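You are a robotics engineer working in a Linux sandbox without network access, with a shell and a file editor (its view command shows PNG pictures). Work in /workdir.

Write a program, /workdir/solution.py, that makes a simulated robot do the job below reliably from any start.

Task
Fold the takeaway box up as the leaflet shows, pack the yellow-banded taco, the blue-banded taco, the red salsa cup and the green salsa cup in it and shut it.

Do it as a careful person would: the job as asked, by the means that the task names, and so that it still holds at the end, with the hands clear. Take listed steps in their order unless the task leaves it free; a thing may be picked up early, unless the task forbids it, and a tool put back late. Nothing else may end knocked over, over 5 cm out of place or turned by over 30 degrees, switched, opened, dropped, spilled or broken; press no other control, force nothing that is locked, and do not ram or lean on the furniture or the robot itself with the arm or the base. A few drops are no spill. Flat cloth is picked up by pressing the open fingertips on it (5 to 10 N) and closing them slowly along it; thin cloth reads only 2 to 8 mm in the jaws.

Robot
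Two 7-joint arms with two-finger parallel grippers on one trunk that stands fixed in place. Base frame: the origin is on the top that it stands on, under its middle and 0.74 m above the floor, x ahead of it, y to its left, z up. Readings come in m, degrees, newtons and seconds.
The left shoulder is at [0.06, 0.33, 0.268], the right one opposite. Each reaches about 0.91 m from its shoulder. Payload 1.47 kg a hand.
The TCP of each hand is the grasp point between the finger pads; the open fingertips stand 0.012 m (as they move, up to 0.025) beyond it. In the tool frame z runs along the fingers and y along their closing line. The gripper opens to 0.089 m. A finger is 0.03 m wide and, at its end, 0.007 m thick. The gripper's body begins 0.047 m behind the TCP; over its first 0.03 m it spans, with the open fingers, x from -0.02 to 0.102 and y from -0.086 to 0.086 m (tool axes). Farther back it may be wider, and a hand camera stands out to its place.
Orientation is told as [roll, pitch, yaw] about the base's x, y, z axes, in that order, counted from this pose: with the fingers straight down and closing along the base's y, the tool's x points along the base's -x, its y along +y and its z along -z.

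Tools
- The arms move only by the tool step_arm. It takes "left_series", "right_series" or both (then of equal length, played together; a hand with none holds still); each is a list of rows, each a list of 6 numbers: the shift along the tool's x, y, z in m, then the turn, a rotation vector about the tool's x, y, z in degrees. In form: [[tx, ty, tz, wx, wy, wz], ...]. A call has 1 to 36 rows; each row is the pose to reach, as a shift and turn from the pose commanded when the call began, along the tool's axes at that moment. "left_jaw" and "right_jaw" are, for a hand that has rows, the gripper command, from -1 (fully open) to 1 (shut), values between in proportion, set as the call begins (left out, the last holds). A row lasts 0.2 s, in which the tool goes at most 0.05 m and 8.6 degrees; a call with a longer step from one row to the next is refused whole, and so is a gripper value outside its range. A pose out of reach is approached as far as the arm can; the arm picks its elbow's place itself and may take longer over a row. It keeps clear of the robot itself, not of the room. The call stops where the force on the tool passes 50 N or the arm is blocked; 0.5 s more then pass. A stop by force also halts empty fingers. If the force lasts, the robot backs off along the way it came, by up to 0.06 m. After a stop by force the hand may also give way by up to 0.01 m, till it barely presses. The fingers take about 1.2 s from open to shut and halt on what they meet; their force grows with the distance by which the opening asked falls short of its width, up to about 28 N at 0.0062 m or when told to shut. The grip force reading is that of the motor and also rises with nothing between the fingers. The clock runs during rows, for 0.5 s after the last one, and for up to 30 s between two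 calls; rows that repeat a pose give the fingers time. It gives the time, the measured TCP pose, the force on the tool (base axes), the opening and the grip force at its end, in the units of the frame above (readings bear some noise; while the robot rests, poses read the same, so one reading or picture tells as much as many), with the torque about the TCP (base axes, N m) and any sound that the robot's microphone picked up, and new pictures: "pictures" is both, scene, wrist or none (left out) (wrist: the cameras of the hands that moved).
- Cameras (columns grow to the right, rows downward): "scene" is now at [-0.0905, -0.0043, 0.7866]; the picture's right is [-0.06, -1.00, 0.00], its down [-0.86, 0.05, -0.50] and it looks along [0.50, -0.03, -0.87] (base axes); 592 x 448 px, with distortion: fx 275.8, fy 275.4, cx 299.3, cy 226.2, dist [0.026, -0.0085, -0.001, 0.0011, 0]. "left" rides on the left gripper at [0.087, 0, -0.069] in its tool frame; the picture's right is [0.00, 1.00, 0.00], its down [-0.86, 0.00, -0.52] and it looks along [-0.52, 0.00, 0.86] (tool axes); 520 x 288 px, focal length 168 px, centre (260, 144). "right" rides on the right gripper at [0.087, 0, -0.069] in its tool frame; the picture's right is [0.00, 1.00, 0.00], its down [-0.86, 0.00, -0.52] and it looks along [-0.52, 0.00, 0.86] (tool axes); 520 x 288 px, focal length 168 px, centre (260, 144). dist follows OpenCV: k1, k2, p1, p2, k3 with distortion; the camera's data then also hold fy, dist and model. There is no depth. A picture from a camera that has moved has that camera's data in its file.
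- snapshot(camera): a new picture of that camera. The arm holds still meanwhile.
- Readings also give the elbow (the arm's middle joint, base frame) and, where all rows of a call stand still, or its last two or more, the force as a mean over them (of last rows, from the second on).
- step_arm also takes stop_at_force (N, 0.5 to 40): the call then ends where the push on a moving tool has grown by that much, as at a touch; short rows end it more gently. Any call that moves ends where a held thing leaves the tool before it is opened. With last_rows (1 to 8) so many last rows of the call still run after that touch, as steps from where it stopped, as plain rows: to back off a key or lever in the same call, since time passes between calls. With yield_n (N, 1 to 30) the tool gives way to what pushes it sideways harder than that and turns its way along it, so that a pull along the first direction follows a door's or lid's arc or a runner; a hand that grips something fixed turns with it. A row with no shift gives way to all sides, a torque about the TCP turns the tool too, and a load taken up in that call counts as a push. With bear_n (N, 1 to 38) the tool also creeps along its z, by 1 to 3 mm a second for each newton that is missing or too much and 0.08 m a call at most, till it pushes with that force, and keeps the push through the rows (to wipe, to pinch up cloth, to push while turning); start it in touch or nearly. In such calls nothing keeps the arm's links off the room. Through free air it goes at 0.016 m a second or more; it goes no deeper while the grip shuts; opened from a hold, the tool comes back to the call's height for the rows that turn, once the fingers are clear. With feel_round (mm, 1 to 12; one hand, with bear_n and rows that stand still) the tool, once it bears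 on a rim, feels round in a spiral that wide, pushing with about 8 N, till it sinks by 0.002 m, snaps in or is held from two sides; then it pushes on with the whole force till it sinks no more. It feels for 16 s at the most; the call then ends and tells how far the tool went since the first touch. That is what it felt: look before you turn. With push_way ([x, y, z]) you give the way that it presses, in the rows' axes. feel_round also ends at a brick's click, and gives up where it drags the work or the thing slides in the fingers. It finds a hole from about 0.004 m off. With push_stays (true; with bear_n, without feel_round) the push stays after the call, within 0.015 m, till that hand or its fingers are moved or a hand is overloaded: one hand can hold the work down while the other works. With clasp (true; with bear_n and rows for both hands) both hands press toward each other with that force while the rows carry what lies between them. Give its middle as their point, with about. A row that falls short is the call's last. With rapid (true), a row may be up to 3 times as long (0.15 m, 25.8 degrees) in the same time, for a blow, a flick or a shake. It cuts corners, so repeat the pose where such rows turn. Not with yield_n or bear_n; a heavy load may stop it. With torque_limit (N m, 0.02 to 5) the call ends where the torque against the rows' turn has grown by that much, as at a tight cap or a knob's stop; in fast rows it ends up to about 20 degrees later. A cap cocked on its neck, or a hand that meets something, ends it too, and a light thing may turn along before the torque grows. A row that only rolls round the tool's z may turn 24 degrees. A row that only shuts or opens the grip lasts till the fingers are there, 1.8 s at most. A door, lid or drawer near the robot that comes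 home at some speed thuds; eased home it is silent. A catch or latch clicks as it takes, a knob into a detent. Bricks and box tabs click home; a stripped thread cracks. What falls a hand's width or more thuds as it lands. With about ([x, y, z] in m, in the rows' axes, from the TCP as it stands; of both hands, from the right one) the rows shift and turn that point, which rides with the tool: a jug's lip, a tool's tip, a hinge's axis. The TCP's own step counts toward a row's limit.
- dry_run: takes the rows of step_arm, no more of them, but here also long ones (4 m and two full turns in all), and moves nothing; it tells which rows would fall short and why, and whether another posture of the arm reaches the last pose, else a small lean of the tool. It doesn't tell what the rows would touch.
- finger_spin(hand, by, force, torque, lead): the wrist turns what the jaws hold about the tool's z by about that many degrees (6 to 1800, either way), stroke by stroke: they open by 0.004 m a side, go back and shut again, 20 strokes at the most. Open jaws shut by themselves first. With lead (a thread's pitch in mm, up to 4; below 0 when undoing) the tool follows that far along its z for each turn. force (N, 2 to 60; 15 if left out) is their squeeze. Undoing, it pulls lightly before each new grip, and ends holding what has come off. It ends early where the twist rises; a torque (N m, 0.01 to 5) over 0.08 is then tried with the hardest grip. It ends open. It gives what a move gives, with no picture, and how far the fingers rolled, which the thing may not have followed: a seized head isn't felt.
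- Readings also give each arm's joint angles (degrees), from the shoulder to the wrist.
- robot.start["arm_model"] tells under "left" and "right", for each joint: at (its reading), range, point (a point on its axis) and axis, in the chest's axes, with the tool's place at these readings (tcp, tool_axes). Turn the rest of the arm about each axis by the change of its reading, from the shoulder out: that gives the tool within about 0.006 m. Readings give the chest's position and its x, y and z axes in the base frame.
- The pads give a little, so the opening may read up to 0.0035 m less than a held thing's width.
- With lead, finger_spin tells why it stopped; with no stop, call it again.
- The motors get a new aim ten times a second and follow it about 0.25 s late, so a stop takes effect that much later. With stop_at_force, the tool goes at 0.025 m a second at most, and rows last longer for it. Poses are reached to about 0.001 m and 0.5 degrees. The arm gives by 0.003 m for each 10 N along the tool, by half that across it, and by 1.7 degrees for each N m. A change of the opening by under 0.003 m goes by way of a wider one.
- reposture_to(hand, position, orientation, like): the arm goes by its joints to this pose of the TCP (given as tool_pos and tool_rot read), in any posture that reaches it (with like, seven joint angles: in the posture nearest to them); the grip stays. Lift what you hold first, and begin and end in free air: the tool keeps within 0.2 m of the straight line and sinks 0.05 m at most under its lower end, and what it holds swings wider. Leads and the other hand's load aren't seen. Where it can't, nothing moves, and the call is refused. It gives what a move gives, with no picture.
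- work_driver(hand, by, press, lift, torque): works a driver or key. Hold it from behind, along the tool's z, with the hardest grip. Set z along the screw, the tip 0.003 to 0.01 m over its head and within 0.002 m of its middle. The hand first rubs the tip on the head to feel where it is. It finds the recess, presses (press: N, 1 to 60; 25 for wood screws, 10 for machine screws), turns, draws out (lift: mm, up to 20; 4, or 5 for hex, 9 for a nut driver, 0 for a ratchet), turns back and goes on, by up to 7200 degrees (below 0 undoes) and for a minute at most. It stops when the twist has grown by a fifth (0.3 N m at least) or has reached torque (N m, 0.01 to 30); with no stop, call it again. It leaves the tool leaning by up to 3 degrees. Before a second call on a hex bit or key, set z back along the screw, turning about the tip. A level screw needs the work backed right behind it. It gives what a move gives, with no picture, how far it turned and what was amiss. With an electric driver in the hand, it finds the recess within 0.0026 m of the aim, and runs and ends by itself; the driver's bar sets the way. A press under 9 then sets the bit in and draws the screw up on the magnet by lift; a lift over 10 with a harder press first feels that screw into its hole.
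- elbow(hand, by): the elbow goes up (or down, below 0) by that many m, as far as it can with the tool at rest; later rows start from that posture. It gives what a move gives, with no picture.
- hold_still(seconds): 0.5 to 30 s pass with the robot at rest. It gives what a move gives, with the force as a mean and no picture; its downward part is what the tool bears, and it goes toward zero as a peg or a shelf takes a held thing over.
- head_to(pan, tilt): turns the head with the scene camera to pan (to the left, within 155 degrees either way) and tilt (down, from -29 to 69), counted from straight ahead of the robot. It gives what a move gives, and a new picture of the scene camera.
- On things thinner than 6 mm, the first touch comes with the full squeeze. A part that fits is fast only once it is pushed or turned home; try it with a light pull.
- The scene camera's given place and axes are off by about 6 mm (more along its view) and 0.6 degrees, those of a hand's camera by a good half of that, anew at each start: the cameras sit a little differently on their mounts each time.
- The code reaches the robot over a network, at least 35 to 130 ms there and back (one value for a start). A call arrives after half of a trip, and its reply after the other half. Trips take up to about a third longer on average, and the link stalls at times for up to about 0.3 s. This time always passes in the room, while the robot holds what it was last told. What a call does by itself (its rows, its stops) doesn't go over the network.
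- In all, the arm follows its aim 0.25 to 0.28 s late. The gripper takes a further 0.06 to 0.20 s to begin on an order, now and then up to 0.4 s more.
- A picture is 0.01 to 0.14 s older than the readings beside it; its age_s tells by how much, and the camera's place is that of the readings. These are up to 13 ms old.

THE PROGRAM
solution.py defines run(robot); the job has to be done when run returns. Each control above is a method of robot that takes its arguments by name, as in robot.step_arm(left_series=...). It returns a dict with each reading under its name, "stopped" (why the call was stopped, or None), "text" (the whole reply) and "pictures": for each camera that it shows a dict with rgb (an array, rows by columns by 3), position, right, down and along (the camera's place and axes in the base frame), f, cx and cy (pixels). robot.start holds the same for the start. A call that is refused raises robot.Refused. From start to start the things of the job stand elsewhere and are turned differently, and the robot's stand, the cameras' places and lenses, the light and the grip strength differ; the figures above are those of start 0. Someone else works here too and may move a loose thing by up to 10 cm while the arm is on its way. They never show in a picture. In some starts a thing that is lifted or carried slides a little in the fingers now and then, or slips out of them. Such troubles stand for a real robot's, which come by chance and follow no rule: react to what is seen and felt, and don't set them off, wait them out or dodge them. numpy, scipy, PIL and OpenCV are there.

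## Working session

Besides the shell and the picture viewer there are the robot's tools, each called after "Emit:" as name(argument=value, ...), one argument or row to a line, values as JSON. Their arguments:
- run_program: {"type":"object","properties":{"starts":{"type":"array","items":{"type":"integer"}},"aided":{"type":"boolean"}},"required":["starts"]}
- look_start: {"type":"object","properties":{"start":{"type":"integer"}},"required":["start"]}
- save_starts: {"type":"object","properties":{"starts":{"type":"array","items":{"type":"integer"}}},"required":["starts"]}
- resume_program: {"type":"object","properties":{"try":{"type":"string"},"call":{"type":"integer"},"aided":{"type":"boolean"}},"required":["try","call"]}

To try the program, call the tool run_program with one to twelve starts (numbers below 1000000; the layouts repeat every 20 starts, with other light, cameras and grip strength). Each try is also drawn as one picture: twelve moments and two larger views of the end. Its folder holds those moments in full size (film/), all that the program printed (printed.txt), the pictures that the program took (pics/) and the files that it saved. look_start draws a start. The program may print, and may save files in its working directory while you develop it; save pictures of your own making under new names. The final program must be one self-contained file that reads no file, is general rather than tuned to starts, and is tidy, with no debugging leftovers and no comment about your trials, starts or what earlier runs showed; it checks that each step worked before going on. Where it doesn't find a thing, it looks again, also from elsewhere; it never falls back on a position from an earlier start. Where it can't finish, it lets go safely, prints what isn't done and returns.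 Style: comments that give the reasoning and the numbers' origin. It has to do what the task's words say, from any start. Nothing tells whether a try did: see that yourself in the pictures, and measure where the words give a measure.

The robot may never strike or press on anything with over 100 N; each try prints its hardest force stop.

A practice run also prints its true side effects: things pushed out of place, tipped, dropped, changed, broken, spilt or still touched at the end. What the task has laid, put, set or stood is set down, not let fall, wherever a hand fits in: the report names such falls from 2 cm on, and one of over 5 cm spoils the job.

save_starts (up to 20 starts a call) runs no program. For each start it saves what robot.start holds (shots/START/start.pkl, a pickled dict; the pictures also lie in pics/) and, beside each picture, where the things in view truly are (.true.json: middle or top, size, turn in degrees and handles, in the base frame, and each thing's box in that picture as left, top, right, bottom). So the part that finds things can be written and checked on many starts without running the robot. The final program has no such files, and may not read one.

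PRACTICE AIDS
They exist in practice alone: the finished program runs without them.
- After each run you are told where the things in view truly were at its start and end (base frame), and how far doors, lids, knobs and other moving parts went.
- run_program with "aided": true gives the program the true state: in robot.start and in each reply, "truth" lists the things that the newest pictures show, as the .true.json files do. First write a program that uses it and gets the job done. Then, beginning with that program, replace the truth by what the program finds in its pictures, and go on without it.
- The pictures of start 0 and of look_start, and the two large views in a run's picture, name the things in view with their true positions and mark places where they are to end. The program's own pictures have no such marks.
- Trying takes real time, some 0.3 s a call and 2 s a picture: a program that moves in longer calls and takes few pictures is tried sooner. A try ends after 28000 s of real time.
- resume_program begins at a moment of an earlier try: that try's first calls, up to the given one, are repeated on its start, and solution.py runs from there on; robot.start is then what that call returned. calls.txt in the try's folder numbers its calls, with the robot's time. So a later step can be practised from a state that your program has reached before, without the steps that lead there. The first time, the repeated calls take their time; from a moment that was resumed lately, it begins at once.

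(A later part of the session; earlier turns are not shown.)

Emit:
resume_program(
  try="035_start9",
  call=27,
  aided=true,
)

```text
start 9: the program ran to its end; ended at 185 s after 56 calls; force stops 0; side effects: none; picture: runs/043_start9/film.png
truly, at the start (base frame, m): takeaway box middle [0.252, 0.03, 0.002], turned 53.0 degrees; yellow-banded taco middle [0.269, -0.341, 0.014], turned 116.0 degrees; takeaway box inside top [0.248, 0.032, 0.003], turned 53.0 degrees; blue-banded taco middle [0.076, -0.187, 0.014], turned 151.0 degrees; red salsa cup middle [0.239, 0.415, 0.015], turned 137.0 degrees; green salsa cup middle [0.327, 0.348, 0.015], turned 154.0 degrees; takeaway box front wall middle [0.326, -0.026, 0.002], turned to 0.0 degrees (shut 90.0, open 0.0); takeaway box right front ear middle [0.399, 0.074, 0.002], turned to -0.0 degrees (shut 90.0, open 0.0); takeaway box right inner wall middle [0.367, 0.183, 0.002], turned to 0.0 degrees (shut 90.0, open 0.0); takeaway box left front ear middle [0.251, -0.124, 0.002], turned to -0.0 degrees (shut 90.0, open 0.0); takeaway box right wall top middle [0.348, 0.158, 0.002], turned to 0.0 degrees (shut 90.0, open 0.0); takeaway box right outer wall middle [0.328, 0.132, 0.002], turned to 0.0 degrees (shut 90.0, open 0.0); takeaway box right back ear middle [0.252, 0.184, 0.002], turned to 0.0 degrees (shut 90.0, open 0.0); takeaway box right lid wing middle [0.168, 0.228, 0.002], turned to 0.0 degrees (shut 90.0, open 0.0); takeaway box left outer wall middle [0.175, -0.072, 0.002], turned to 0.0 degrees (shut 90.0, open 0.0); takeaway box left wall top middle [0.156, -0.098, 0.002], turned to 0.0 degrees (shut 90.0, open 0.0)
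truly, at the end (base frame, m): takeaway box middle [0.4, -0.004, 0.002], turned 95.0 degrees; yellow-banded taco middle [0.269, -0.341, 0.014], turned 116.0 degrees; takeaway box inside top [0.396, -0.004, 0.003], turned 95.0 degrees; blue-banded taco middle [0.076, -0.187, 0.014], turned 151.0 degrees; red salsa cup middle [0.239, 0.415, 0.015], turned 137.0 degrees; green salsa cup middle [0.327, 0.348, 0.015], turned 154.0 degrees; takeaway box lid middle [0.301, -0.013, 0.117], turned to 0.1 degrees (shut 90.0, open 0.0); takeaway box back wall middle [0.328, -0.011, 0.029], turned to 72.8 degrees (shut 90.0, open 0.0); takeaway box front wall middle [0.464, 0.002, 0.03], turned to 90.3 degrees (shut 90.0, open 0.0); takeaway box left lid wing middle [0.31, -0.121, 0.118], turned to 1.3 degrees (shut 90.0, open 0.0); takeaway box right inner wall middle [0.384, 0.171, 0.031], turned to 1.4 degrees (shut 90.0, open 0.0); takeaway box tuck flap middle [0.275, -0.015, 0.201], turned to 0.0 degrees (shut 90.0, open 0.0); takeaway box right lid wing middle [0.291, 0.095, 0.118], turned to 0.0 degrees (shut 90.0, open 0.0); takeaway box right front ear middle [0.47, 0.121, 0.029], turned to -36.2 degrees (shut 90.0, open 0.0); takeaway box right wall top middle [0.386, 0.154, 0.004], turned to 55.0 degrees (shut 90.0, open 0.0); takeaway box left back ear middle [0.335, -0.133, 0.027], turned to -8.9 degrees (shut 90.0, open 0.0)
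truly, parts that move: takeaway box front wall turns from 90 (shut) to 0 (open) degrees: 0 at the start, 0 to 90.6 on the way, 90.3 at the end; takeaway box right front ear turns from 90 (shut) to 0 (open) degrees: -0 at the start, -36.3 to -0 on the way, -36.2 at the end; takeaway box right inner wall turns from 90 (shut) to 0 (open) degrees: 0 at the start, 0 to 10.2 on the way, 1.4 at the end; takeaway box left front ear turns from 90 (shut) to 0 (open) degrees: -0 at the start, -36.3 to -0 on the way, -36.2 at the end; takeaway box right wall top turns from 90 (shut) to 0 (open) degrees: 0 at the start, -0.5 to 102 on the way, 55 at the end; takeaway box right outer wall turns from 90 (shut) to 0 (open) degrees: 0 at the start, 0 to 0.7 on the way, -0 at the end; takeaway box right back ear turns from 90 (shut) to 0 (open) degrees: 0 at the start, -21.4 to 0 on the way, -8.9 at the end; takeaway box right lid wing turns from 90 (shut) to 0 (open) degrees: 0 at the start, 0 to 0 on the way, 0 at the end
```

```bash
cd /workdir; cat $(ls -d runs/* | tail -1)/log.txt | cut -c1-230
```

```text
pinch t77.5 L[66.6,46.0,24.1] F[-0.2,0.1,0.2] w3 
hold t83.8 R[-102.5,-50.8,6.9] F[-1.7,-1.5,11.7] w0 
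bear2 t86.2 R[-102.5,-50.7,6.8] F[-1.4,-1.9,16.6] w0 
lift t88.0 R[-102.7,-50.7,7.4] F[-2.2,-0.5,17.4] w0 L[44.3,46.7,88.4] F[3.0,2.1,-1.2] w3 BW=27 FW=74 L=2 FE+=-36 box=[(0.37,0.001,0.035,90.0,29)]
lift t92.0 R[-102.8,-50.6,7.0] F[-1.3,0.2,15.5] w0 L[-7.1,46.9,132.4] F[2.9,1.6,0.6] w3 BW=59 FW=56 L=1 FE+=-36 box=[(0.346,0.001,0.057,91.0,59)]
back t93.6 R[-102.7,-50.9,6.9] F[-2.2,-0.2,15.3] w0 L[55.1,45.7,67.3] F[0.9,0.6,0.4] w3 BW=19 FW=79 OW-=1 L=1 FE+=-36 box=[(0.374,0.0,0.023,90.0,20)]
down t98.4 R[-62.5,-198.6,160.8] F[0.0,1.5,0.8] w0 L[66.2,45.5,23.8] F[-0.7,-1.2,1.7] w3 BW=21 FW=90 FE-=-36 OW-=1 FE+=-36 box=[(0.378,0.0,0.002,90.0,0)]
up t101.4 L[66.9,45.4,98.3] F[-0.5,0.2,0.8] w40 BW=21 FW=90 FE-=-36 FE+=-36 box=[(0.378,0.0,0.002,90.0,0)]
hold t105.8 L[-7.3,171.3,6.3] F[-2.1,-2.0,18.6] w89 
bear4 t110.6 L[-8.0,171.3,6.1] F[0.6,-0.4,20.2] w89 
look t111.4 FW=90 FE+=-36 box=[(0.378,0.0,0.002,90.0,0)]
frame [0.378, 0.0, 0.0] -0.0
edge t115.4 R[-81.4,-115.9,146.2] F[-1.5,0.9,0.2] w0 LW-=4 L=9 FE+=-36 IW+=1 box=[(0.38,0.0,0.002,90.0,0)]
face t117.6 R[-5.4,-116.5,88.5] F[-0.4,-0.8,1.5] w0 
over t120.2 L[-10.3,171.5,6.1] F[-0.6,-0.0,19.6] w90 R[-29.3,-38.1,30.0] F[-7.8,-4.7,19.2] w0 BW=142 FW=90 BE-=-8 LW-=1 L=1 BE+=-8 box=[(0.382,0.001,0.002,91.0,0)]
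press t120.2 R[-29.3,-38.1,30.0] F[-7.8,-4.7,19.2] w0 BW=142 FW=90 BE-=-8 LW-=1 L=1 BE+=-8 box=[(0.382,0.001,0.002,91.0,0)]
held t133.6 R[-28.0,-37.7,27.6] F[-1.6,-1.2,9.1] w0 BW=145 FW=90 BE-=-21 LW-=1 L=1 BE+=-21 box=[(0.382,0.001,0.002,91.0,0)]
rel t137.6 L[-10.4,171.5,6.0] F[-0.3,0.0,19.4] w90 R[-8.1,-239.6,150.8] F[1.1,-0.5,-0.2] w0 BW=86 FW=90 LW-=1 BE+=-9 FE+=-36 box=[(0.382,0.001,0.002,91.0,0)]
hold t146.1 L[-3.1,-115.7,5.7] F[-2.0,1.3,11.6] w0 
bear2 t148.5 L[-3.0,-115.7,5.4] F[-1.2,0.1,15.8] w0 
look t149.2 BW=78 FW=90 BE-=-9 FE-=-36 LW-=1 BE+=-9 OW+=1 box=[(0.383,-0.006,0.002,91.0,0)]
frame [0.383, -0.006, 0.0] 1.4613
under t151.4 L[-10.8,-109.5,5.4] F[-1.3,-0.4,15.5] w0 R[58.0,-201.6,-19.7] F[2.3,-1.8,-1.1] w0 BW=78 FW=90 BE-=-9 FE-=-36 IW-=5 LW-=1 WT-=5 OW+=1 box=[(0.383,-0.006,0.002,91.0,0)]
creased t157.6 L[-11.2,-109.6,5.3] F[-2.3,0.7,17.4] w0 R[46.6,-148.6,44.8] F[-0.1,-1.1,0.8] w0 BW=76 FW=90 BE-=-9 FE-=-36 IW-=10 LW-=1 WT-=101 BE+=-9 OW+=1 box=[(0.388,-0.006,0.002,88.0,0)]
rel t160.1 L[-11.2,-109.6,5.3] F[-2.3,0.7,17.5] w0 R[57.8,-247.8,79.6] F[0.6,-0.0,-0.1] w0 BW=76 FW=90 BE-=-9 FE-=-36 IW-=1 LW-=1 WT-=55 OW+=1 box=[(0.388,-0.006,0.002,88.0,0)]
hold t167.9 R[-3.8,118.2,6.1] F[-0.6,0.3,8.1] w0 
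bear2 t170.3 R[-3.8,118.4,5.5] F[-1.6,-0.9,16.3] w0 
look t171.0 BW=76 FW=90 BE+=-9 FE+=-36 box=[(0.389,-0.006,0.002,88.0,0)]
frame [0.389, -0.006, 0.0] -1.4539
under t173.2 R[-15.8,117.9,5.5] F[-1.6,0.4,16.5] w0 L[63.3,204.0,-20.5] F[0.3,-0.4,0.7] w0 BW=76 FW=90 BE+=-9 FE+=-36 IW+=2 WT+=2 box=[(0.389,-0.006,0.002,88.0,0)]
creased t179.4 R[-18.4,119.0,5.4] F[-4.5,-0.0,17.3] w0 L[50.5,151.1,44.2] F[1.3,1.6,0.6] w0 BW=73 FW=90 BE+=-9 FE+=-36 IW+=10 WT+=102 box=[(0.4,-0.004,0.002,95.0,0)]
rel t181.8 R[-18.3,119.0,5.4] F[-3.9,0.7,17.0] w0 L[62.7,249.9,80.4] F[0.0,-0.6,-1.2] w0 BW=73 FW=90 BE+=-9 FE+=-36 IW+=1 WT+=55 box=[(0.4,-0.004,0.002,95.0,0)]
```

```bash
cd /workdir; ls; cat dev/base.py
```

```text
dev
pics
runs
shots
solution.py
start0
import numpy as np, cv2, math, pickle, json
from scipy.spatial.transform import Rotation as Rot
R0 = np.diag([-1., 1., -1.])
HANDS=('left','right'); SIDE={'left':1,'right':-1}; OTHER={'left':'right','right':'left'}
MOCK=globals().get('MOCK',False)
_log=open('log.txt','w')
def log(*a):
    print(*[np.round(x,4).tolist() if isinstance(x,np.ndarray) else (round(x,4) if isinstance(x,float) else x) for x in a],file=_log,flush=True)
def rpy2R(r): return Rot.from_euler('xyz', r, degrees=True).as_matrix() @ R0
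def R2rpy(R): return Rot.from_matrix(R @ R0).as_euler('xyz', degrees=True)
def rot(ax,deg): return Rot.from_euler(ax,deg,degrees=True).as_matrix()
def unit(v):
    v = np.asarray(v, float); return v / np.linalg.norm(v)
def cs(a): return np.array([math.cos(math.radians(a)),math.sin(math.radians(a))])
def reach(w): return math.sqrt(.055**2-(w/2-.009)**2)-.030
def jaw_of(w): return float(np.clip(1-2*w/.089,-1,1))
def axes(p): return Rot.from_rotvec([-p[5],p[4],0],degrees=True).as_matrix()@rpy2R([0,0,p[3]])
def W(h,w): return {h[0]+'w':w}
class Bot:
    def __init__(s, robot):
        s.r = robot; s.last = robot.start
        s.cmd = {h: s.pose(h) for h in HANDS}
        s.O=np.zeros(3); s.a=0.; s.th={}; s.unsure={h:True for h in HANDS}; s.note(robot.start)
    B=property(lambda s:rot('z',s.a))
    def meas(s, h): return np.array(s.last[h + '_tool_pos']), rpy2R(s.last[h + '_tool_rot'])
    def pose(s,h):
        p,R=s.meas(h); up=-R[:,2]; n=np.hypot(*up[:2]); lean=up[:2]/max(n,1e-9)*math.degrees(math.atan2(n,up[2]))
        F=axes([0,0,0,0,*lean]).T@R; yaw=-math.degrees(math.atan2(F[1,0],F[0,0]))
        az=math.degrees(math.atan2(p[1]-SIDE[h]*.33,p[0]-.06)); guess=az+SIDE[h]*(180+s.last[h+'_joint angles'][6])
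        return np.r_[p,guess+(yaw-guess+180)%360-180,lean]
    def force(s,h): return s.B.T@np.array(s.last.get(h+'_mean force',s.last[h+'_force']))
    def tip(s,h):
        p,R=s.meas(h); return s.B.T@(p+R[:,2]*reach(s.last[h+'_width'])-s.O)
    def P(s,tip,yaw,lx=0,ly=0,w=0.,off=(0,0,0)):
        p=np.r_[0,0,0,yaw+s.a,s.B[:2,:2]@[lx,ly]]
        p[:3]=s.O+s.B@np.array(tip,float)-axes(p)@(np.array([0,0,reach(w)])+off); return p
    def move(s, left=None, right=None, lw=None, rw=None, v=0.045, w=8, hold=0, **kw):
        paths={h:p for h,p in (('left',left),('right',right)) if p is not None}
        for h in paths:
            if s.unsure[h]:
                F=np.array(s.last[h+'_force']); p=s.pose(h); R=axes(p); free=np.linalg.norm(F)<2
                if not free: p[:3]-=R@(R.T@F*[.0004,.0004,.0003])
                s.cmd[h]=p; s.unsure[h]=not free
        paths={h:[s.cmd[h]]+(p if isinstance(p,list) else [p]) for h,p in paths.items()}
        m=max(len(p) for p in paths.values())
        for p in paths.values(): p+= [p[-1]]*(m-len(p))
        dense={h:[] for h in paths}
        for i in range(1,m):
            n=1
            for p in paths.values():
                d=p[i]-p[i-1]; n=max(n,math.ceil(np.linalg.norm(d[:3])/v-1e-6),math.ceil(np.linalg.norm(d[3:])/w-1e-6))
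            for h,p in paths.items(): dense[h]+=[p[i-1]+(p[i]-p[i-1])*k/n for k in range(1,n+1)]
        for d in dense.values(): d+=[d[-1]]*hold
        N=len(next(iter(dense.values()))); pics=kw.pop('pictures',None)
        for i in range(0,N,36):
            a=dict(kw)
            for h,d in dense.items():
                p0=s.cmd[h]; Ra=axes(p0)
                a[h+'_series']=[list(Ra.T@(p-p0)[:3])+list(Rot.from_matrix(Ra.T@axes(p)).as_rotvec(degrees=True)) for p in d[i:i+36]]
                ww=lw if h=='left' else rw
                if ww is not None: a[h+'_jaw']=jaw_of(ww)
            if pics and i+36>=N: a['pictures']=pics
            s.last=s.r.step_arm(**a)
            for h,d in dense.items(): s.cmd[h]=d[i:i+36][-1]
            extra=[l for l in s.last['text'].split('\n') if l and not l.startswith(('t:','left_','right_','chest','head','left joints','right joints','stops so far'))]
            if extra: log('   !!',extra)
            cut=s.last['stopped'] or 'out of reach' in s.last['text']
            if cut or 'bear_n' in kw or 'yield_n' in kw:
                for h in (HANDS if s.last['stopped'] else dense): s.cmd[h]=s.pose(h); s.unsure[h]=True
            if cut: break
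        s.note(s.last)
        return s.last
    def note(s,r):
        for t in r.get('truth') or []: s.th[t['name'].replace('takeaway box ','')]=t
    def repo(s, h, p):
        az=math.degrees(math.atan2(p[1]-SIDE[h]*.33,p[0]-.06))
        like=[-SIDE[h]*az,-10,0,130,0,60,SIDE[h]*(p[3]-az)-180]
        s.last = s.r.reposture_to(hand=h, position=list(map(float,p[:3])), orientation=list(map(float,R2rpy(axes(p)))), like=list(map(float,like))); s.cmd[h] = p; s.unsure[h]=False
        return s.last
    def frame(s):
        if MOCK and s.O.any(): return
        t=s.th['takeaway box']; s.O=np.array([t['centre'][0],t['centre'][1],0.]); a=t['yaw']-90
        pv=[np.array(s.th[n]['pivot']) for n in ('right outer wall','left outer wall') if n in s.th]
        if len(pv)==2:
            d=pv[0]-pv[1]; e=math.degrees(math.atan2(-d[0],d[1]))
            if abs(e-a)<.7: a=e
        s.a=a; log('frame',s.O,a)
    def angles(s,r=None):
        r=r or s.last
        def ab(n):
            n=n.split()[2:]; sd={'right':'+','left':'-'}.get(n[0],'')
            return ''.join(w[0] for w in n[bool(sd):]).upper()+sd
        o=[f"{ab(t['name'])}={t['now']:.0f}" for t in sorted(r.get('truth') or [],key=lambda t:t['name']) if 'now' in t and abs(t['now'])>.5]
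        bx=[(*t['centre'],t['yaw'],t['tilt']) for t in r.get('truth') or [] if t['name']=='takeaway box']
        return ' '.join(o)+f' box={bx}'.replace(' ','')
    def st(s,tag,*hs):
        log(tag,f"t{s.last['t']}",*[f"{h[0].upper()}{np.round(s.tip(h)*1000,1).tolist()} F{np.round(s.force(h),1).tolist()} w{s.last[h+'_width']*1000:.0f}".replace(', ',',') for h in hs], s.angles().replace('box',' box') if s.last.get('pictures') else '')
class Kin:
    def __init__(s, start, h):
        m=start['arm_model'][h]; C=np.array(start['chest axes']).T; c=np.array(start['chest position'])
        s.at=np.radians(m['at']); s.lo,s.hi=np.radians(m['range']).T
        s.pt=np.array(m['point'])@C.T+c; s.ax=np.array([unit(C@a) for a in m['axis']])
        s.tcp=C@m['tcp']+c; s.Rt=Rot.from_matrix(C@np.array(m['tool_axes']).T).as_matrix()
    def fk(s,q):
        R=np.eye(3); t=np.zeros(3); pts=[]; axs=[]
        steps=Rot.from_rotvec(s.ax*(q-s.at)[:,None]).as_matrix()
        for p,a,S in zip(s.pt,s.ax,steps):
            pts.append(R@p+t); axs.append(R@a); t=t+R@(p-S@p); R=R@S
        return R@s.tcp+t,R@s.Rt,np.array(pts),np.array(axs)
    def track(s,q,pose,pull=None,n=60):
        q=q.copy()
        for i in range(n):
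            p,R,pts,axs=s.fk(q)
            e=np.r_[pose[0]-p,.3*Rot.from_matrix(pose[1]@R.T).as_rotvec()]
            J=np.vstack([np.cross(axs,p-pts).T,.3*axs.T]); Ji=J.T@np.linalg.inv(J@J.T+1e-5*np.eye(6))
            d=Ji@e
            if pull is not None: d=d+.5*(np.eye(7)-Ji@J)@(pull-q)*np.array([1,1,1,1,1,1,1])
            m=np.abs(d).max(); q+=d*min(1,.2/max(m,1e-9))
            if m<1e-4: break
        return q
```

```bash
cd /workdir; cat dev/steps.py; echo ------; cat dev/e1.py
```

```text
LEAD=np.array([-.015,0,0])
def hold_down(b,h,x,y,yaw,w,N=25,z=.003,lx=0,ly=0):
    H=lambda zz:b.P([x,y,zz],yaw,lx,ly,w,off=(.015*np.sign(-lx*math.cos(math.radians(yaw))),0,0))
    b.move(**{h:H(z+.004)},**W(h,w),hold=1)
    b.move(**{h:H(z-N*.0003)},v=.005,hold=1); b.st('hold',h)
def pick_worker(b):
    def room(h):
        s=SIDE[h]; w=b.P([.08,.03*s,0],0)[:2]; k=b.P([-.03,.03*s,0],0)[:2]
        def d(p,a,c): t=np.clip((p-a)@(c-a)/((c-a)@(c-a)),0,1); return np.linalg.norm(p-a-t*(c-a))
        return min(d(k,np.array([.06,.33*s]),w),d(w,np.array([.06,-.33*s]),k))
    log('room',room('left'),room('right'))
    return max(HANDS,key=room)
def front_wall(b,h):
    s=SIDE[h]; k=OTHER[h]; Y=.03*s; go=lambda p,**kw:b.move(**{h:p},**kw)
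    b.move(**{k:b.P([-.02,Y,.06],0,-14,w=.089),h:b.P([.145,Y,.05],180*s)},**W(k,.089),**W(h,0))
    hold_down(b,k,-.035,Y,0,.089,N=30,lx=-14)
    Q=lambda x,z,lx=0:b.P([x,Y,z],180*s,lx,off=LEAD)
    def edge(a,pre,below):
        c,s=cs(a); return (.064+.0573*c+.0015*s-pre,.0015+.0573*s-.0015*c-below)
    go(Q(.128,.006),hold=1); go(Q(.128,.0005),v=.003,hold=1); b.st('down',h)
    go(Q(.1213-.009,.0005),v=.004,hold=1); b.st('push',k,h)
    go([Q(*edge(a,.009,-.0005)) for a in range(4,25,4)],hold=1,pictures='wrist'); b.st('stroke1',k,h)
    go([Q(.13,.024),Q(.13,.006)],v=.01,hold=1,pictures='wrist'); b.st('rel',h)
    go(Q(.128,.0005),v=.003,hold=1)
    go(Q(.1213-.006,.0005),v=.004,hold=1); b.st('push',k,h)
    go([Q(*edge(a,.006,.003)) for a in range(8,41,4)],hold=1,pictures='wrist'); b.st('stroke2',k,h)
    go([Q(*edge(a,np.interp(a,[40,80],[.006,.003]),np.interp(a,[40,80],[.003,.010])),np.interp(a,[40,100],[0,21])) for a in range(48,89,8)],hold=1,pictures='wrist'); b.st('stroke2',k,h)
    def face(a,r=.047):
        c,s=cs(a); return (.064+r*c+.0015*s,.0015+r*s-.0015*c,np.interp(a,[40,100],[0,21]))
    go([Q(*face(a)) for a in range(96,161,8)],hold=2,pictures='wrist'); b.st('over',k,h)
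    press(b,h)
    go([Q(*face(a)) for a in range(150,69,-20)]+[Q(.11,.08)],hold=2,pictures='wrist'); b.st('rel',k,h)
def park(h): return np.array([.33,.25*SIDE[h],.18,90*SIDE[h],0,0])
def carry(b,h,xc,yc):
    s=SIDE[h]; k=OTHER[h]; go=lambda p,**kw:b.move(**{h:p},**kw)
    b.move(**{k:[b.P([-.03,.03*s,.1],0,-14,w=.089),park(k)]})
    G=lambda z:b.P([.065,.035*s,z],90*s)
    go(G(.08),**W(h,.04)); go(G(.03),hold=1); go(G(.03),**W(h,0),hold=5); b.st('pinch',h)
    O0=b.O.copy(); a0=b.a; path=[]
    for f in np.linspace(0,1,11)[1:]:
        b.O=O0+(np.array([xc,yc,0])-O0)*f; b.a=a0*(1-f); path.append(G(.03))
    go(path,v=.015,hold=1); b.st('moved',h)
    go(G(.03),**W(h,.04),hold=3); go(G(.15),pictures='both'); b.st('up',h)
def bear(b,k,want):
    for i in range(5):
        e=b.force(k)-want
        if np.abs(e).max()<2.5 or MOCK: break
        d=e*.00042
        if b.force(k)[2]<5: d[:2]=0
        p=b.cmd[k].copy(); p[:3]+=b.B@np.clip(d,-.006,.006); b.move(**{k:p},hold=2)
    b.st(f'bear{i}',k)
def press(b,h,N=24,seconds=12):
    b.st('press',h); b.last=b.r.hold_still(seconds=seconds); b.move(**{h:b.cmd[h]},pictures='wrist'); b.st('held',h)
def lifted(p,dz): return p+[0,0,dz,0,0,0]
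def hold(b,k,p,N=20):
    d=unit([.06-p[0],.33*SIDE[k]-p[1]])*.00015*N
    b.move(**{k:lifted(p,.005)},hold=1); b.move(**{k:p+[*d,-N*.00033,0,0,0]},v=.005,hold=1); b.st('hold',k)
    assert MOCK or b.meas(k)[0][2]<p[2]+.005
    bear(b,k,(0,0,N))
def unhold(b,k,then):
    p=b.pose(k); b.move(**{k:[p,lifted(p,.004)]},v=.006); b.move(**{k:[lifted(p,.05)]+then})
def look(b,**kw):
    O=b.O.copy(); b.move(**(kw or {'left':b.cmd['left']}),pictures='both'); b.st('look'); b.frame(); assert np.linalg.norm(O-b.O)<.02
def lid_edge(a,r=.170):
    c,sn=cs(a); return np.array((-.064-r*c-.0015*sn,.0015+r*sn-.0015*c))
def lid_finger(b,s,x,z,y=.116,lx=0,d=.0045): return b.P([x,y*s,z],265*s,lx,0,off=(0,s*d,0))
def shift(b,h,xc,yc):
    s=SIDE[h]; go=lambda p,**kw:b.move(**{h:p},**kw)
    G=lambda z:b.P([.065,.02*s,z],270*s)
    go(G(.08),**W(h,.04)); go(G(.03),hold=1); go(G(.03),**W(h,0),hold=5); b.st('pinch',h)
    O0=b.O.copy(); a0=b.a; path=[]
    for f in np.linspace(0,1,5)[1:]:
        b.O=O0+(np.array([xc,yc,0])-O0)*f; b.a=a0*(1-f); path.append(G(.03))
    go(path,v=.015,hold=1)
    go(G(.03),**W(h,.04),hold=3); go(G(.10),pictures='both'); b.st('up',h)
def crease_back(b,h,xc,yc):
    s=SIDE[h]; k=OTHER[h]; go=lambda p,**kw:b.move(**{h:p},**kw)
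    def G(a,z=.025):
        c,sn=cs(a); lean=.42*a; cl,sl=cs(lean)
        return b.P([-.064+.1285*c-z*sl,.045*s,.128*sn+z*cl],270*s,-lean,0)
    go(G(0,.09),**W(h,.04)); go(G(0),hold=1); go(G(0),**W(h,0),hold=5); b.st('pinch',h)
    O0=b.O.copy(); a0=b.a; path=[]
    for f in np.linspace(0,1,9)[1:]:
        b.O=O0+(np.array([xc,yc,0])-O0)*f; b.a=a0*(1-f); path.append(G(0))
    go(path,v=.015)
    H=lambda z:b.P([-.1,-.05*s,z+.004],-270*s,0,-16*s)
    b.move(**{k:[H(.12),H(.03)]},**W(k,0)); hold(b,k,H(.003),16)
    go([G(a) for a in range(6,31,6)],hold=1,pictures='both'); b.st('lift',k,h)
    go([G(a) for a in range(36,61,6)],hold=12,pictures='both'); b.st('lift',k,h)
    go([G(a) for a in range(50,19,-10)],hold=1,pictures='both'); b.st('back',k,h)
    unhold(b,k,[b.P([-.06,-.2*s,.16],-265*s)])
    go([G(a) for a in (12,6,0)],hold=1,pictures='both'); b.st('down',k,h)
    go(G(0),**W(h,.04),hold=3); go(G(0,.1),pictures='both'); b.st('up',h)
def back_wall(b,h):
    s=SIDE[h]; k=OTHER[h]; go=lambda p,**kw:b.move(**{h:p},**kw)
    def Q(x,z,y=.116,lx=0): return b.P([x,y*s,z],265*s,lx,-s*np.interp(x,[-.2,-.15],[4,0]),off=(0,s*.0045,0))
    H=lambda z:b.P([-.008,-.185*s,z],-270*s,0,-15*s,.089,off=(.015,0,0))
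    b.move(**{k:[H(.1),H(.03)],h:[Q(-.22,.17,.15),Q(-.255,.07)]},**W(h,0),**W(k,.089))
    hold(b,k,H(.003),22); look(b)
    def face(a,r):
        c,sn=cs(a); return (-.064-r*c-.0015*sn,.0015+r*sn-.0015*c)
    go([Q(-.25,.03)]+[Q(*(lid_edge(a)-[.0095,.025])) for a in range(18,91,6)],hold=1,pictures='both'); b.st('edge',h)
    go([Q(*face(a,r),lx=l) for a,r,l in ((90,.14,0),(98,.14,-4),(106,.14,-8),(114,.135,-12),(122,.125,-15),(128,.11,-15))],hold=1); b.st('face',h)
    go([Q(*face(a,r),y,l) for a,r,y,l in ((128,.10,.06,-15),(130,.085,.04,-15),(132,.07,.04,-15),(134,.057,.04,-12),(138,.047,.04,-8),(146,.047,.04,-4),(154,.047,.04,0))],hold=2,pictures='both'); b.st('over',k,h)
    press(b,h)
    go([Q(*face(a,r),.04,l) for a,r,l in ((140,.05,-5),(130,.07,-12),(120,.11,-15),(105,.16,-15))]+[Q(-.11,.2,.06,-10),Q(-.11,.2,.2),Q(0,.15,.24)],hold=2,pictures='both'); b.st('rel',k,h)
    unhold(b,k,[H(.11)])
def side_pose(b,s,u,z,lean,x=.06,lx=15,w=0.): return b.P([x,(.0983-u)*s,z],180*s,lx,lean*s,w,off=(0,-s*w/2,0))
def wait_pose(b,h): return side_pose(b,SIDE[h],-.15,.08,35)
def crease_top(b,h):
    s=SIDE[h]; k=OTHER[h]; go=lambda p,**kw:b.move(**{h:p},**kw)
    H=lambda z,y=.112:b.P([-.003,y*s,z],-180*s,8,-35*s,off=(0,s*.0045,0))
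    b.move(**{k:[H(.09,0),H(.03)],h:wait_pose(b,h)},**W(k,0),**W(h,0))
    hold(b,k,H(.003),18); look(b)
    def arc(f):
        c,sn=cs(f); return side_pose(b,s,-.0615-.044*c-.005*sn,.0015+.044*sn-.005*c,50,np.interp(f,[0,60],[.06,.048]))
    go([side_pose(b,s,-.15,-.02,50),side_pose(b,s,-.105,-.02,50)],v=.025,hold=1,pictures='wrist'); b.st('under',k,h)
    go([arc(f) for f in range(-10,116,8)],hold=12,pictures='both'); b.st('creased',k,h)
    go([arc(f) for f in range(100,39,-15)]+[side_pose(b,s,-.14,.03,50),wait_pose(b,h)],hold=1,pictures='both'); b.st('rel',k,h)
    unhold(b,k,[H(.1,0)])
def base_pose(b,k,z): return b.P([-.005,.047*SIDE[k],z+.0036],270*SIDE[k],9,14*SIDE[k],off=(0,0,0))
def fold_ear(b,h,f,top):
    s=SIDE[h]; go=lambda p,**kw:b.move(**{h:p},**kw)
    def at(a,d=.036,z=.032):
        ca,sa=cs(a); p=[f*(.064-d*sa+.006*ca),s*(.095+d*ca+.006*sa),z]
        ly=np.interp(a,[40,110],[30,0]) if f<0 else 10; lx=np.interp(a,[0,60],[10,22]) if f<0 else 0
        return b.P(p,270*s,lx,ly*s,off=(-.015,0,0))
    go([at(0,.11,.1),at(-50,.12,.09),at(-72,.07,.07),at(-72,.07)],**W(h,0))
    go([at(-55,.045)]+[at(a) for a in np.linspace(-35,top,15)],hold=2,pictures='wrist'); b.st('ear',h)
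    go([at(a) for a in np.linspace(top,55,6)]+[at(55,.06,.09)],hold=1,pictures='wrist'); b.st('rel',h)
def fold_side(b,h):
    s=SIDE[h]; k=OTHER[h]; go=lambda p,**kw:b.move(**{h:p},**kw)
    Q=lambda u,z,lean,w=0.:side_pose(b,s,u,z,lean,.012,9,w)
    def arc(a):
        c,sn=cs(a); return side_pose(b,s,-.048*c-.005*sn,.0015+.048*sn-.005*c,np.interp(a,[20,80],[55,46]),np.interp(a,[10,70],[.06,.035]))
    go([wait_pose(b,h),side_pose(b,s,-.14,-.018,55),side_pose(b,s,-.052,-.018,55)],**W(h,0),v=.025,hold=1,pictures='both'); b.st('under',k,h)
    go([arc(a) for a in range(-6,91,8)],hold=8,pictures='both'); b.st('up',k,h)
    w=.046
    go([arc(a) for a in (70,50)]+[Q(-.07,.035,46)],hold=1,pictures='both'); b.st('rel',h)
    go([Q(-.085,.038,46,w)],**W(h,w),hold=2)
    go([Q(-.002,.038,46,w)],v=.015,hold=1,pictures='both'); b.st('in',k,h)
    go([Q(-.002,.036,30,w),Q(-.002,.033,15,w)],w=4,hold=1,pictures='both'); b.st('over',k,h)
    go([Q(-.002,.031,0,w)],w=4,hold=1,pictures='both'); b.st('down',k,h)
    for w,z in ((.033,.024),(.02,.02)):
        go([Q(-.002,z,0,w)],**W(h,w),hold=3,pictures='both'); b.st('close',k,h)
    go([Q(-.0015,.02,0,.01)],**W(h,0),hold=6,pictures='both'); b.st('pinch',k,h)
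    go([Q(-.0015,.02,0,.01)],**W(h,.03),hold=3); go([Q(-.0015,.09,0,.01),wait_pose(b,h)],pictures='both'); b.st('rel',k,h)
------
def run(robot):
    try: run2(robot)
    except AssertionError:
        import traceback; log(traceback.format_exc()[-300:])
def run2(robot):
    b=Bot(robot); b.O=np.array([.379,-.001,0]); b.a=0
    if MOCK: b.repo('left',park('left')); b.repo('right',b.P([.065,-.035,.15],-90))
    b.move(right=b.P([-.05,-.19,.17],-250))
    crease_back(b,'left',.376,0)
    if not MOCK and b.th['back wall']['now']<15: return
    back_wall(b,'right')
    for h in ('right','left'): crease_top(b,h)
    if not MOCK: return
    for h in ('left','right'):
        k=OTHER[h]
        b.move(**{k:[base_pose(b,k,.1),base_pose(b,k,.03)],h:b.P([0,.2*SIDE[h],.12],270*SIDE[h],0,15*SIDE[h])},**W(k,0)); hold(b,k,base_pose(b,k,.003)); look(b)
        fold_ear(b,h,-1,155); fold_ear(b,h,1,158)
        if h=='left': unhold(b,k,[base_pose(b,k,.1)])
    fold_side(b,'right')
```

```bash
cd /workdir; ls runs | tail -5; cat runs/043_start9/log.txt | cut -c1-250; cat runs/043_start9/calls.txt | tail -60 | cut -c1-120; ls runs/043_start9 runs/043_start9/film
```

```text
039_start9
040_start9
041_start9
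042_start9
043_start9
pinch t77.5 L[66.6,46.0,24.1] F[-0.2,0.1,0.2] w3 
hold t83.8 R[-102.5,-50.8,6.9] F[-1.7,-1.5,11.7] w0 
bear2 t86.2 R[-102.5,-50.7,6.8] F[-1.4,-1.9,16.6] w0 
lift t88.0 R[-102.7,-50.7,7.4] F[-2.2,-0.5,17.4] w0 L[44.3,46.7,88.4] F[3.0,2.1,-1.2] w3 BW=27 FW=74 L=2 FE+=-36 box=[(0.37,0.001,0.035,90.0,29)]
lift t92.0 R[-102.8,-50.6,7.0] F[-1.3,0.2,15.5] w0 L[-7.1,46.9,132.4] F[2.9,1.6,0.6] w3 BW=59 FW=56 L=1 FE+=-36 box=[(0.346,0.001,0.057,91.0,59)]
back t93.6 R[-102.7,-50.9,6.9] F[-2.2,-0.2,15.3] w0 L[55.1,45.7,67.3] F[0.9,0.6,0.4] w3 BW=19 FW=79 OW-=1 L=1 FE+=-36 box=[(0.374,0.0,0.023,90.0,20)]
down t98.4 R[-62.5,-198.6,160.8] F[0.0,1.5,0.8] w0 L[66.2,45.5,23.8] F[-0.7,-1.2,1.7] w3 BW=21 FW=90 FE-=-36 OW-=1 FE+=-36 box=[(0.378,0.0,0.002,90.0,0)]
up t101.4 L[66.9,45.4,98.3] F[-0.5,0.2,0.8] w40 BW=21 FW=90 FE-=-36 FE+=-36 box=[(0.378,0.0,0.002,90.0,0)]
hold t105.8 L[-7.3,171.3,6.3] F[-2.1,-2.0,18.6] w89 
bear4 t110.6 L[-8.0,171.3,6.1] F[0.6,-0.4,20.2] w89 
look t111.4 FW=90 FE+=-36 box=[(0.378,0.0,0.002,90.0,0)]
frame [0.378, 0.0, 0.0] -0.0
edge t115.4 R[-81.4,-115.9,146.2] F[-1.5,0.9,0.2] w0 LW-=4 L=9 FE+=-36 IW+=1 box=[(0.38,0.0,0.002,90.0,0)]
face t117.6 R[-5.4,-116.5,88.5] F[-0.4,-0.8,1.5] w0 
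over t120.2 L[-10.3,171.5,6.1] F[-0.6,-0.0,19.6] w90 R[-29.3,-38.1,30.0] F[-7.8,-4.7,19.2] w0 BW=142 FW=90 BE-=-8 LW-=1 L=1 BE+=-8 box=[(0.382,0.001,0.002,91.0,0)]
press t120.2 R[-29.3,-38.1,30.0] F[-7.8,-4.7,19.2] w0 BW=142 FW=90 BE-=-8 LW-=1 L=1 BE+=-8 box=[(0.382,0.001,0.002,91.0,0)]
held t133.6 R[-28.0,-37.7,27.6] F[-1.6,-1.2,9.1] w0 BW=145 FW=90 BE-=-21 LW-=1 L=1 BE+=-21 box=[(0.382,0.001,0.002,91.0,0)]
rel t137.6 L[-10.4,171.5,6.0] F[-0.3,0.0,19.4] w90 R[-8.1,-239.6,150.8] F[1.1,-0.5,-0.2] w0 BW=86 FW=90 LW-=1 BE+=-9 FE+=-36 box=[(0.382,0.001,0.002,91.0,0)]
hold t146.1 L[-3.1,-115.7,5.7] F[-2.0,1.3,11.6] w0 
bear2 t148.5 L[-3.0,-115.7,5.4] F[-1.2,0.1,15.8] w0 
look t149.2 BW=78 FW=90 BE-=-9 FE-=-36 LW-=1 BE+=-9 OW+=1 box=[(0.383,-0.006,0.002,91.0,0)]
frame [0.383, -0.006, 0.0] 1.4613
under t151.4 L[-10.8,-109.5,5.4] F[-1.3,-0.4,15.5] w0 R[58.0,-201.6,-19.7] F[2.3,-1.8,-1.1] w0 BW=78 FW=90 BE-=-9 FE-=-36 IW-=5 LW-=1 WT-=5 OW+=1 box=[(0.383,-0.006,0.002,91.0,0)]
creased t157.6 L[-11.2,-109.6,5.3] F[-2.3,0.7,17.4] w0 R[46.6,-148.6,44.8] F[-0.1,-1.1,0.8] w0 BW=76 FW=90 BE-=-9 FE-=-36 IW-=10 LW-=1 WT-=101 BE+=-9 OW+=1 box=[(0.388,-0.006,0.002,88.0,0)]
rel t160.1 L[-11.2,-109.6,5.3] F[-2.3,0.7,17.5] w0 R[57.8,-247.8,79.6] F[0.6,-0.0,-0.1] w0 BW=76 FW=90 BE-=-9 FE-=-36 IW-=1 LW-=1 WT-=55 OW+=1 box=[(0.388,-0.006,0.002,88.0,0)]
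hold t167.9 R[-3.8,118.2,6.1] F[-0.6,0.3,8.1] w0 
bear2 t170.3 R[-3.8,118.4,5.5] F[-1.6,-0.9,16.3] w0 
look t171.0 BW=76 FW=90 BE+=-9 FE+=-36 box=[(0.389,-0.006,0.002,88.0,0)]
frame [0.389, -0.006, 0.0] -1.4539
under t173.2 R[-15.8,117.9,5.5] F[-1.6,0.4,16.5] w0 L[63.3,204.0,-20.5] F[0.3,-0.4,0.7] w0 BW=76 FW=90 BE+=-9 FE+=-36 IW+=2 WT+=2 box=[(0.389,-0.006,0.002,88.0,0)]
creased t179.4 R[-18.4,119.0,5.4] F[-4.5,-0.0,17.3] w0 L[50.5,151.1,44.2] F[1.3,1.6,0.6] w0 BW=73 FW=90 BE+=-9 FE+=-36 IW+=10 WT+=102 box=[(0.4,-0.004,0.002,95.0,0)]
rel t181.8 R[-18.3,119.0,5.4] F[-3.9,0.7,17.0] w0 L[62.7,249.9,80.4] F[0.0,-0.6,-1.2] w0 BW=73 FW=90 BE+=-9 FE+=-36 IW+=1 WT+=55 box=[(0.4,-0.004,0.002,95.0,0)]
24 56.1 s step_arm
25 60.9 s step_arm
26 62.8 s step_arm
27 63.7 s step_arm
28 68.5 s step_arm
29 73.7 s step_arm
30 74.9 s step_arm
31 77.5 s step_arm
32 79.7 s step_arm
33 81.5 s step_arm
34 82.5 s step_arm
35 83.8 s step_arm
36 85.0 s step_arm
37 86.2 s step_arm
38 88.0 s step_arm
39 92.0 s step_arm
40 93.6 s step_arm
41 95.0 s step_arm
42 97.0 s step_arm
43 98.4 s step_arm
44 100.4 s step_arm
45 101.4 s step_arm
46 103.4 s step_arm
47 104.4 s step_arm
48 105.8 s step_arm
49 107.0 s step_arm
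50 108.2 s step_arm
51 109.4 s step_arm
52 110.6 s step_arm
53 111.4 s step_arm
54 115.4 s step_arm
55 117.6 s step_arm
56 120.2 s step_arm
57 132.8 s hold_still
58 133.6 s step_arm
59 137.6 s step_arm
60 138.8 s step_arm
61 140.2 s step_arm
62 143.7 s step_arm
63 144.7 s step_arm
64 146.1 s step_arm
65 147.3 s step_arm
66 148.5 s step_arm
67 149.2 s step_arm
68 151.4 s step_arm
69 157.6 s step_arm
70 160.1 s step_arm
71 161.2 s step_arm
72 163.0 s step_arm
73 165.5 s step_arm
74 166.5 s step_arm
75 167.9 s step_arm
76 169.1 s step_arm
77 170.3 s step_arm
78 171.0 s step_arm
79 173.2 s step_arm
80 179.4 s step_arm
81 181.8 s step_arm
82 183.2 s step_arm
83 185.0 s step_arm
runs/043_start9:
calls.txt
film
film.png
log.txt
pics
printed.txt
solution.py

runs/043_start9/film:
00_63s.png
01_74s.png
02_85s.png
03_94s.png
04_101s.png
05_111s.png
06_120s.png
07_138s.png
08_149s.png
09_169s.png
10_179s.png
11_185s.png
```

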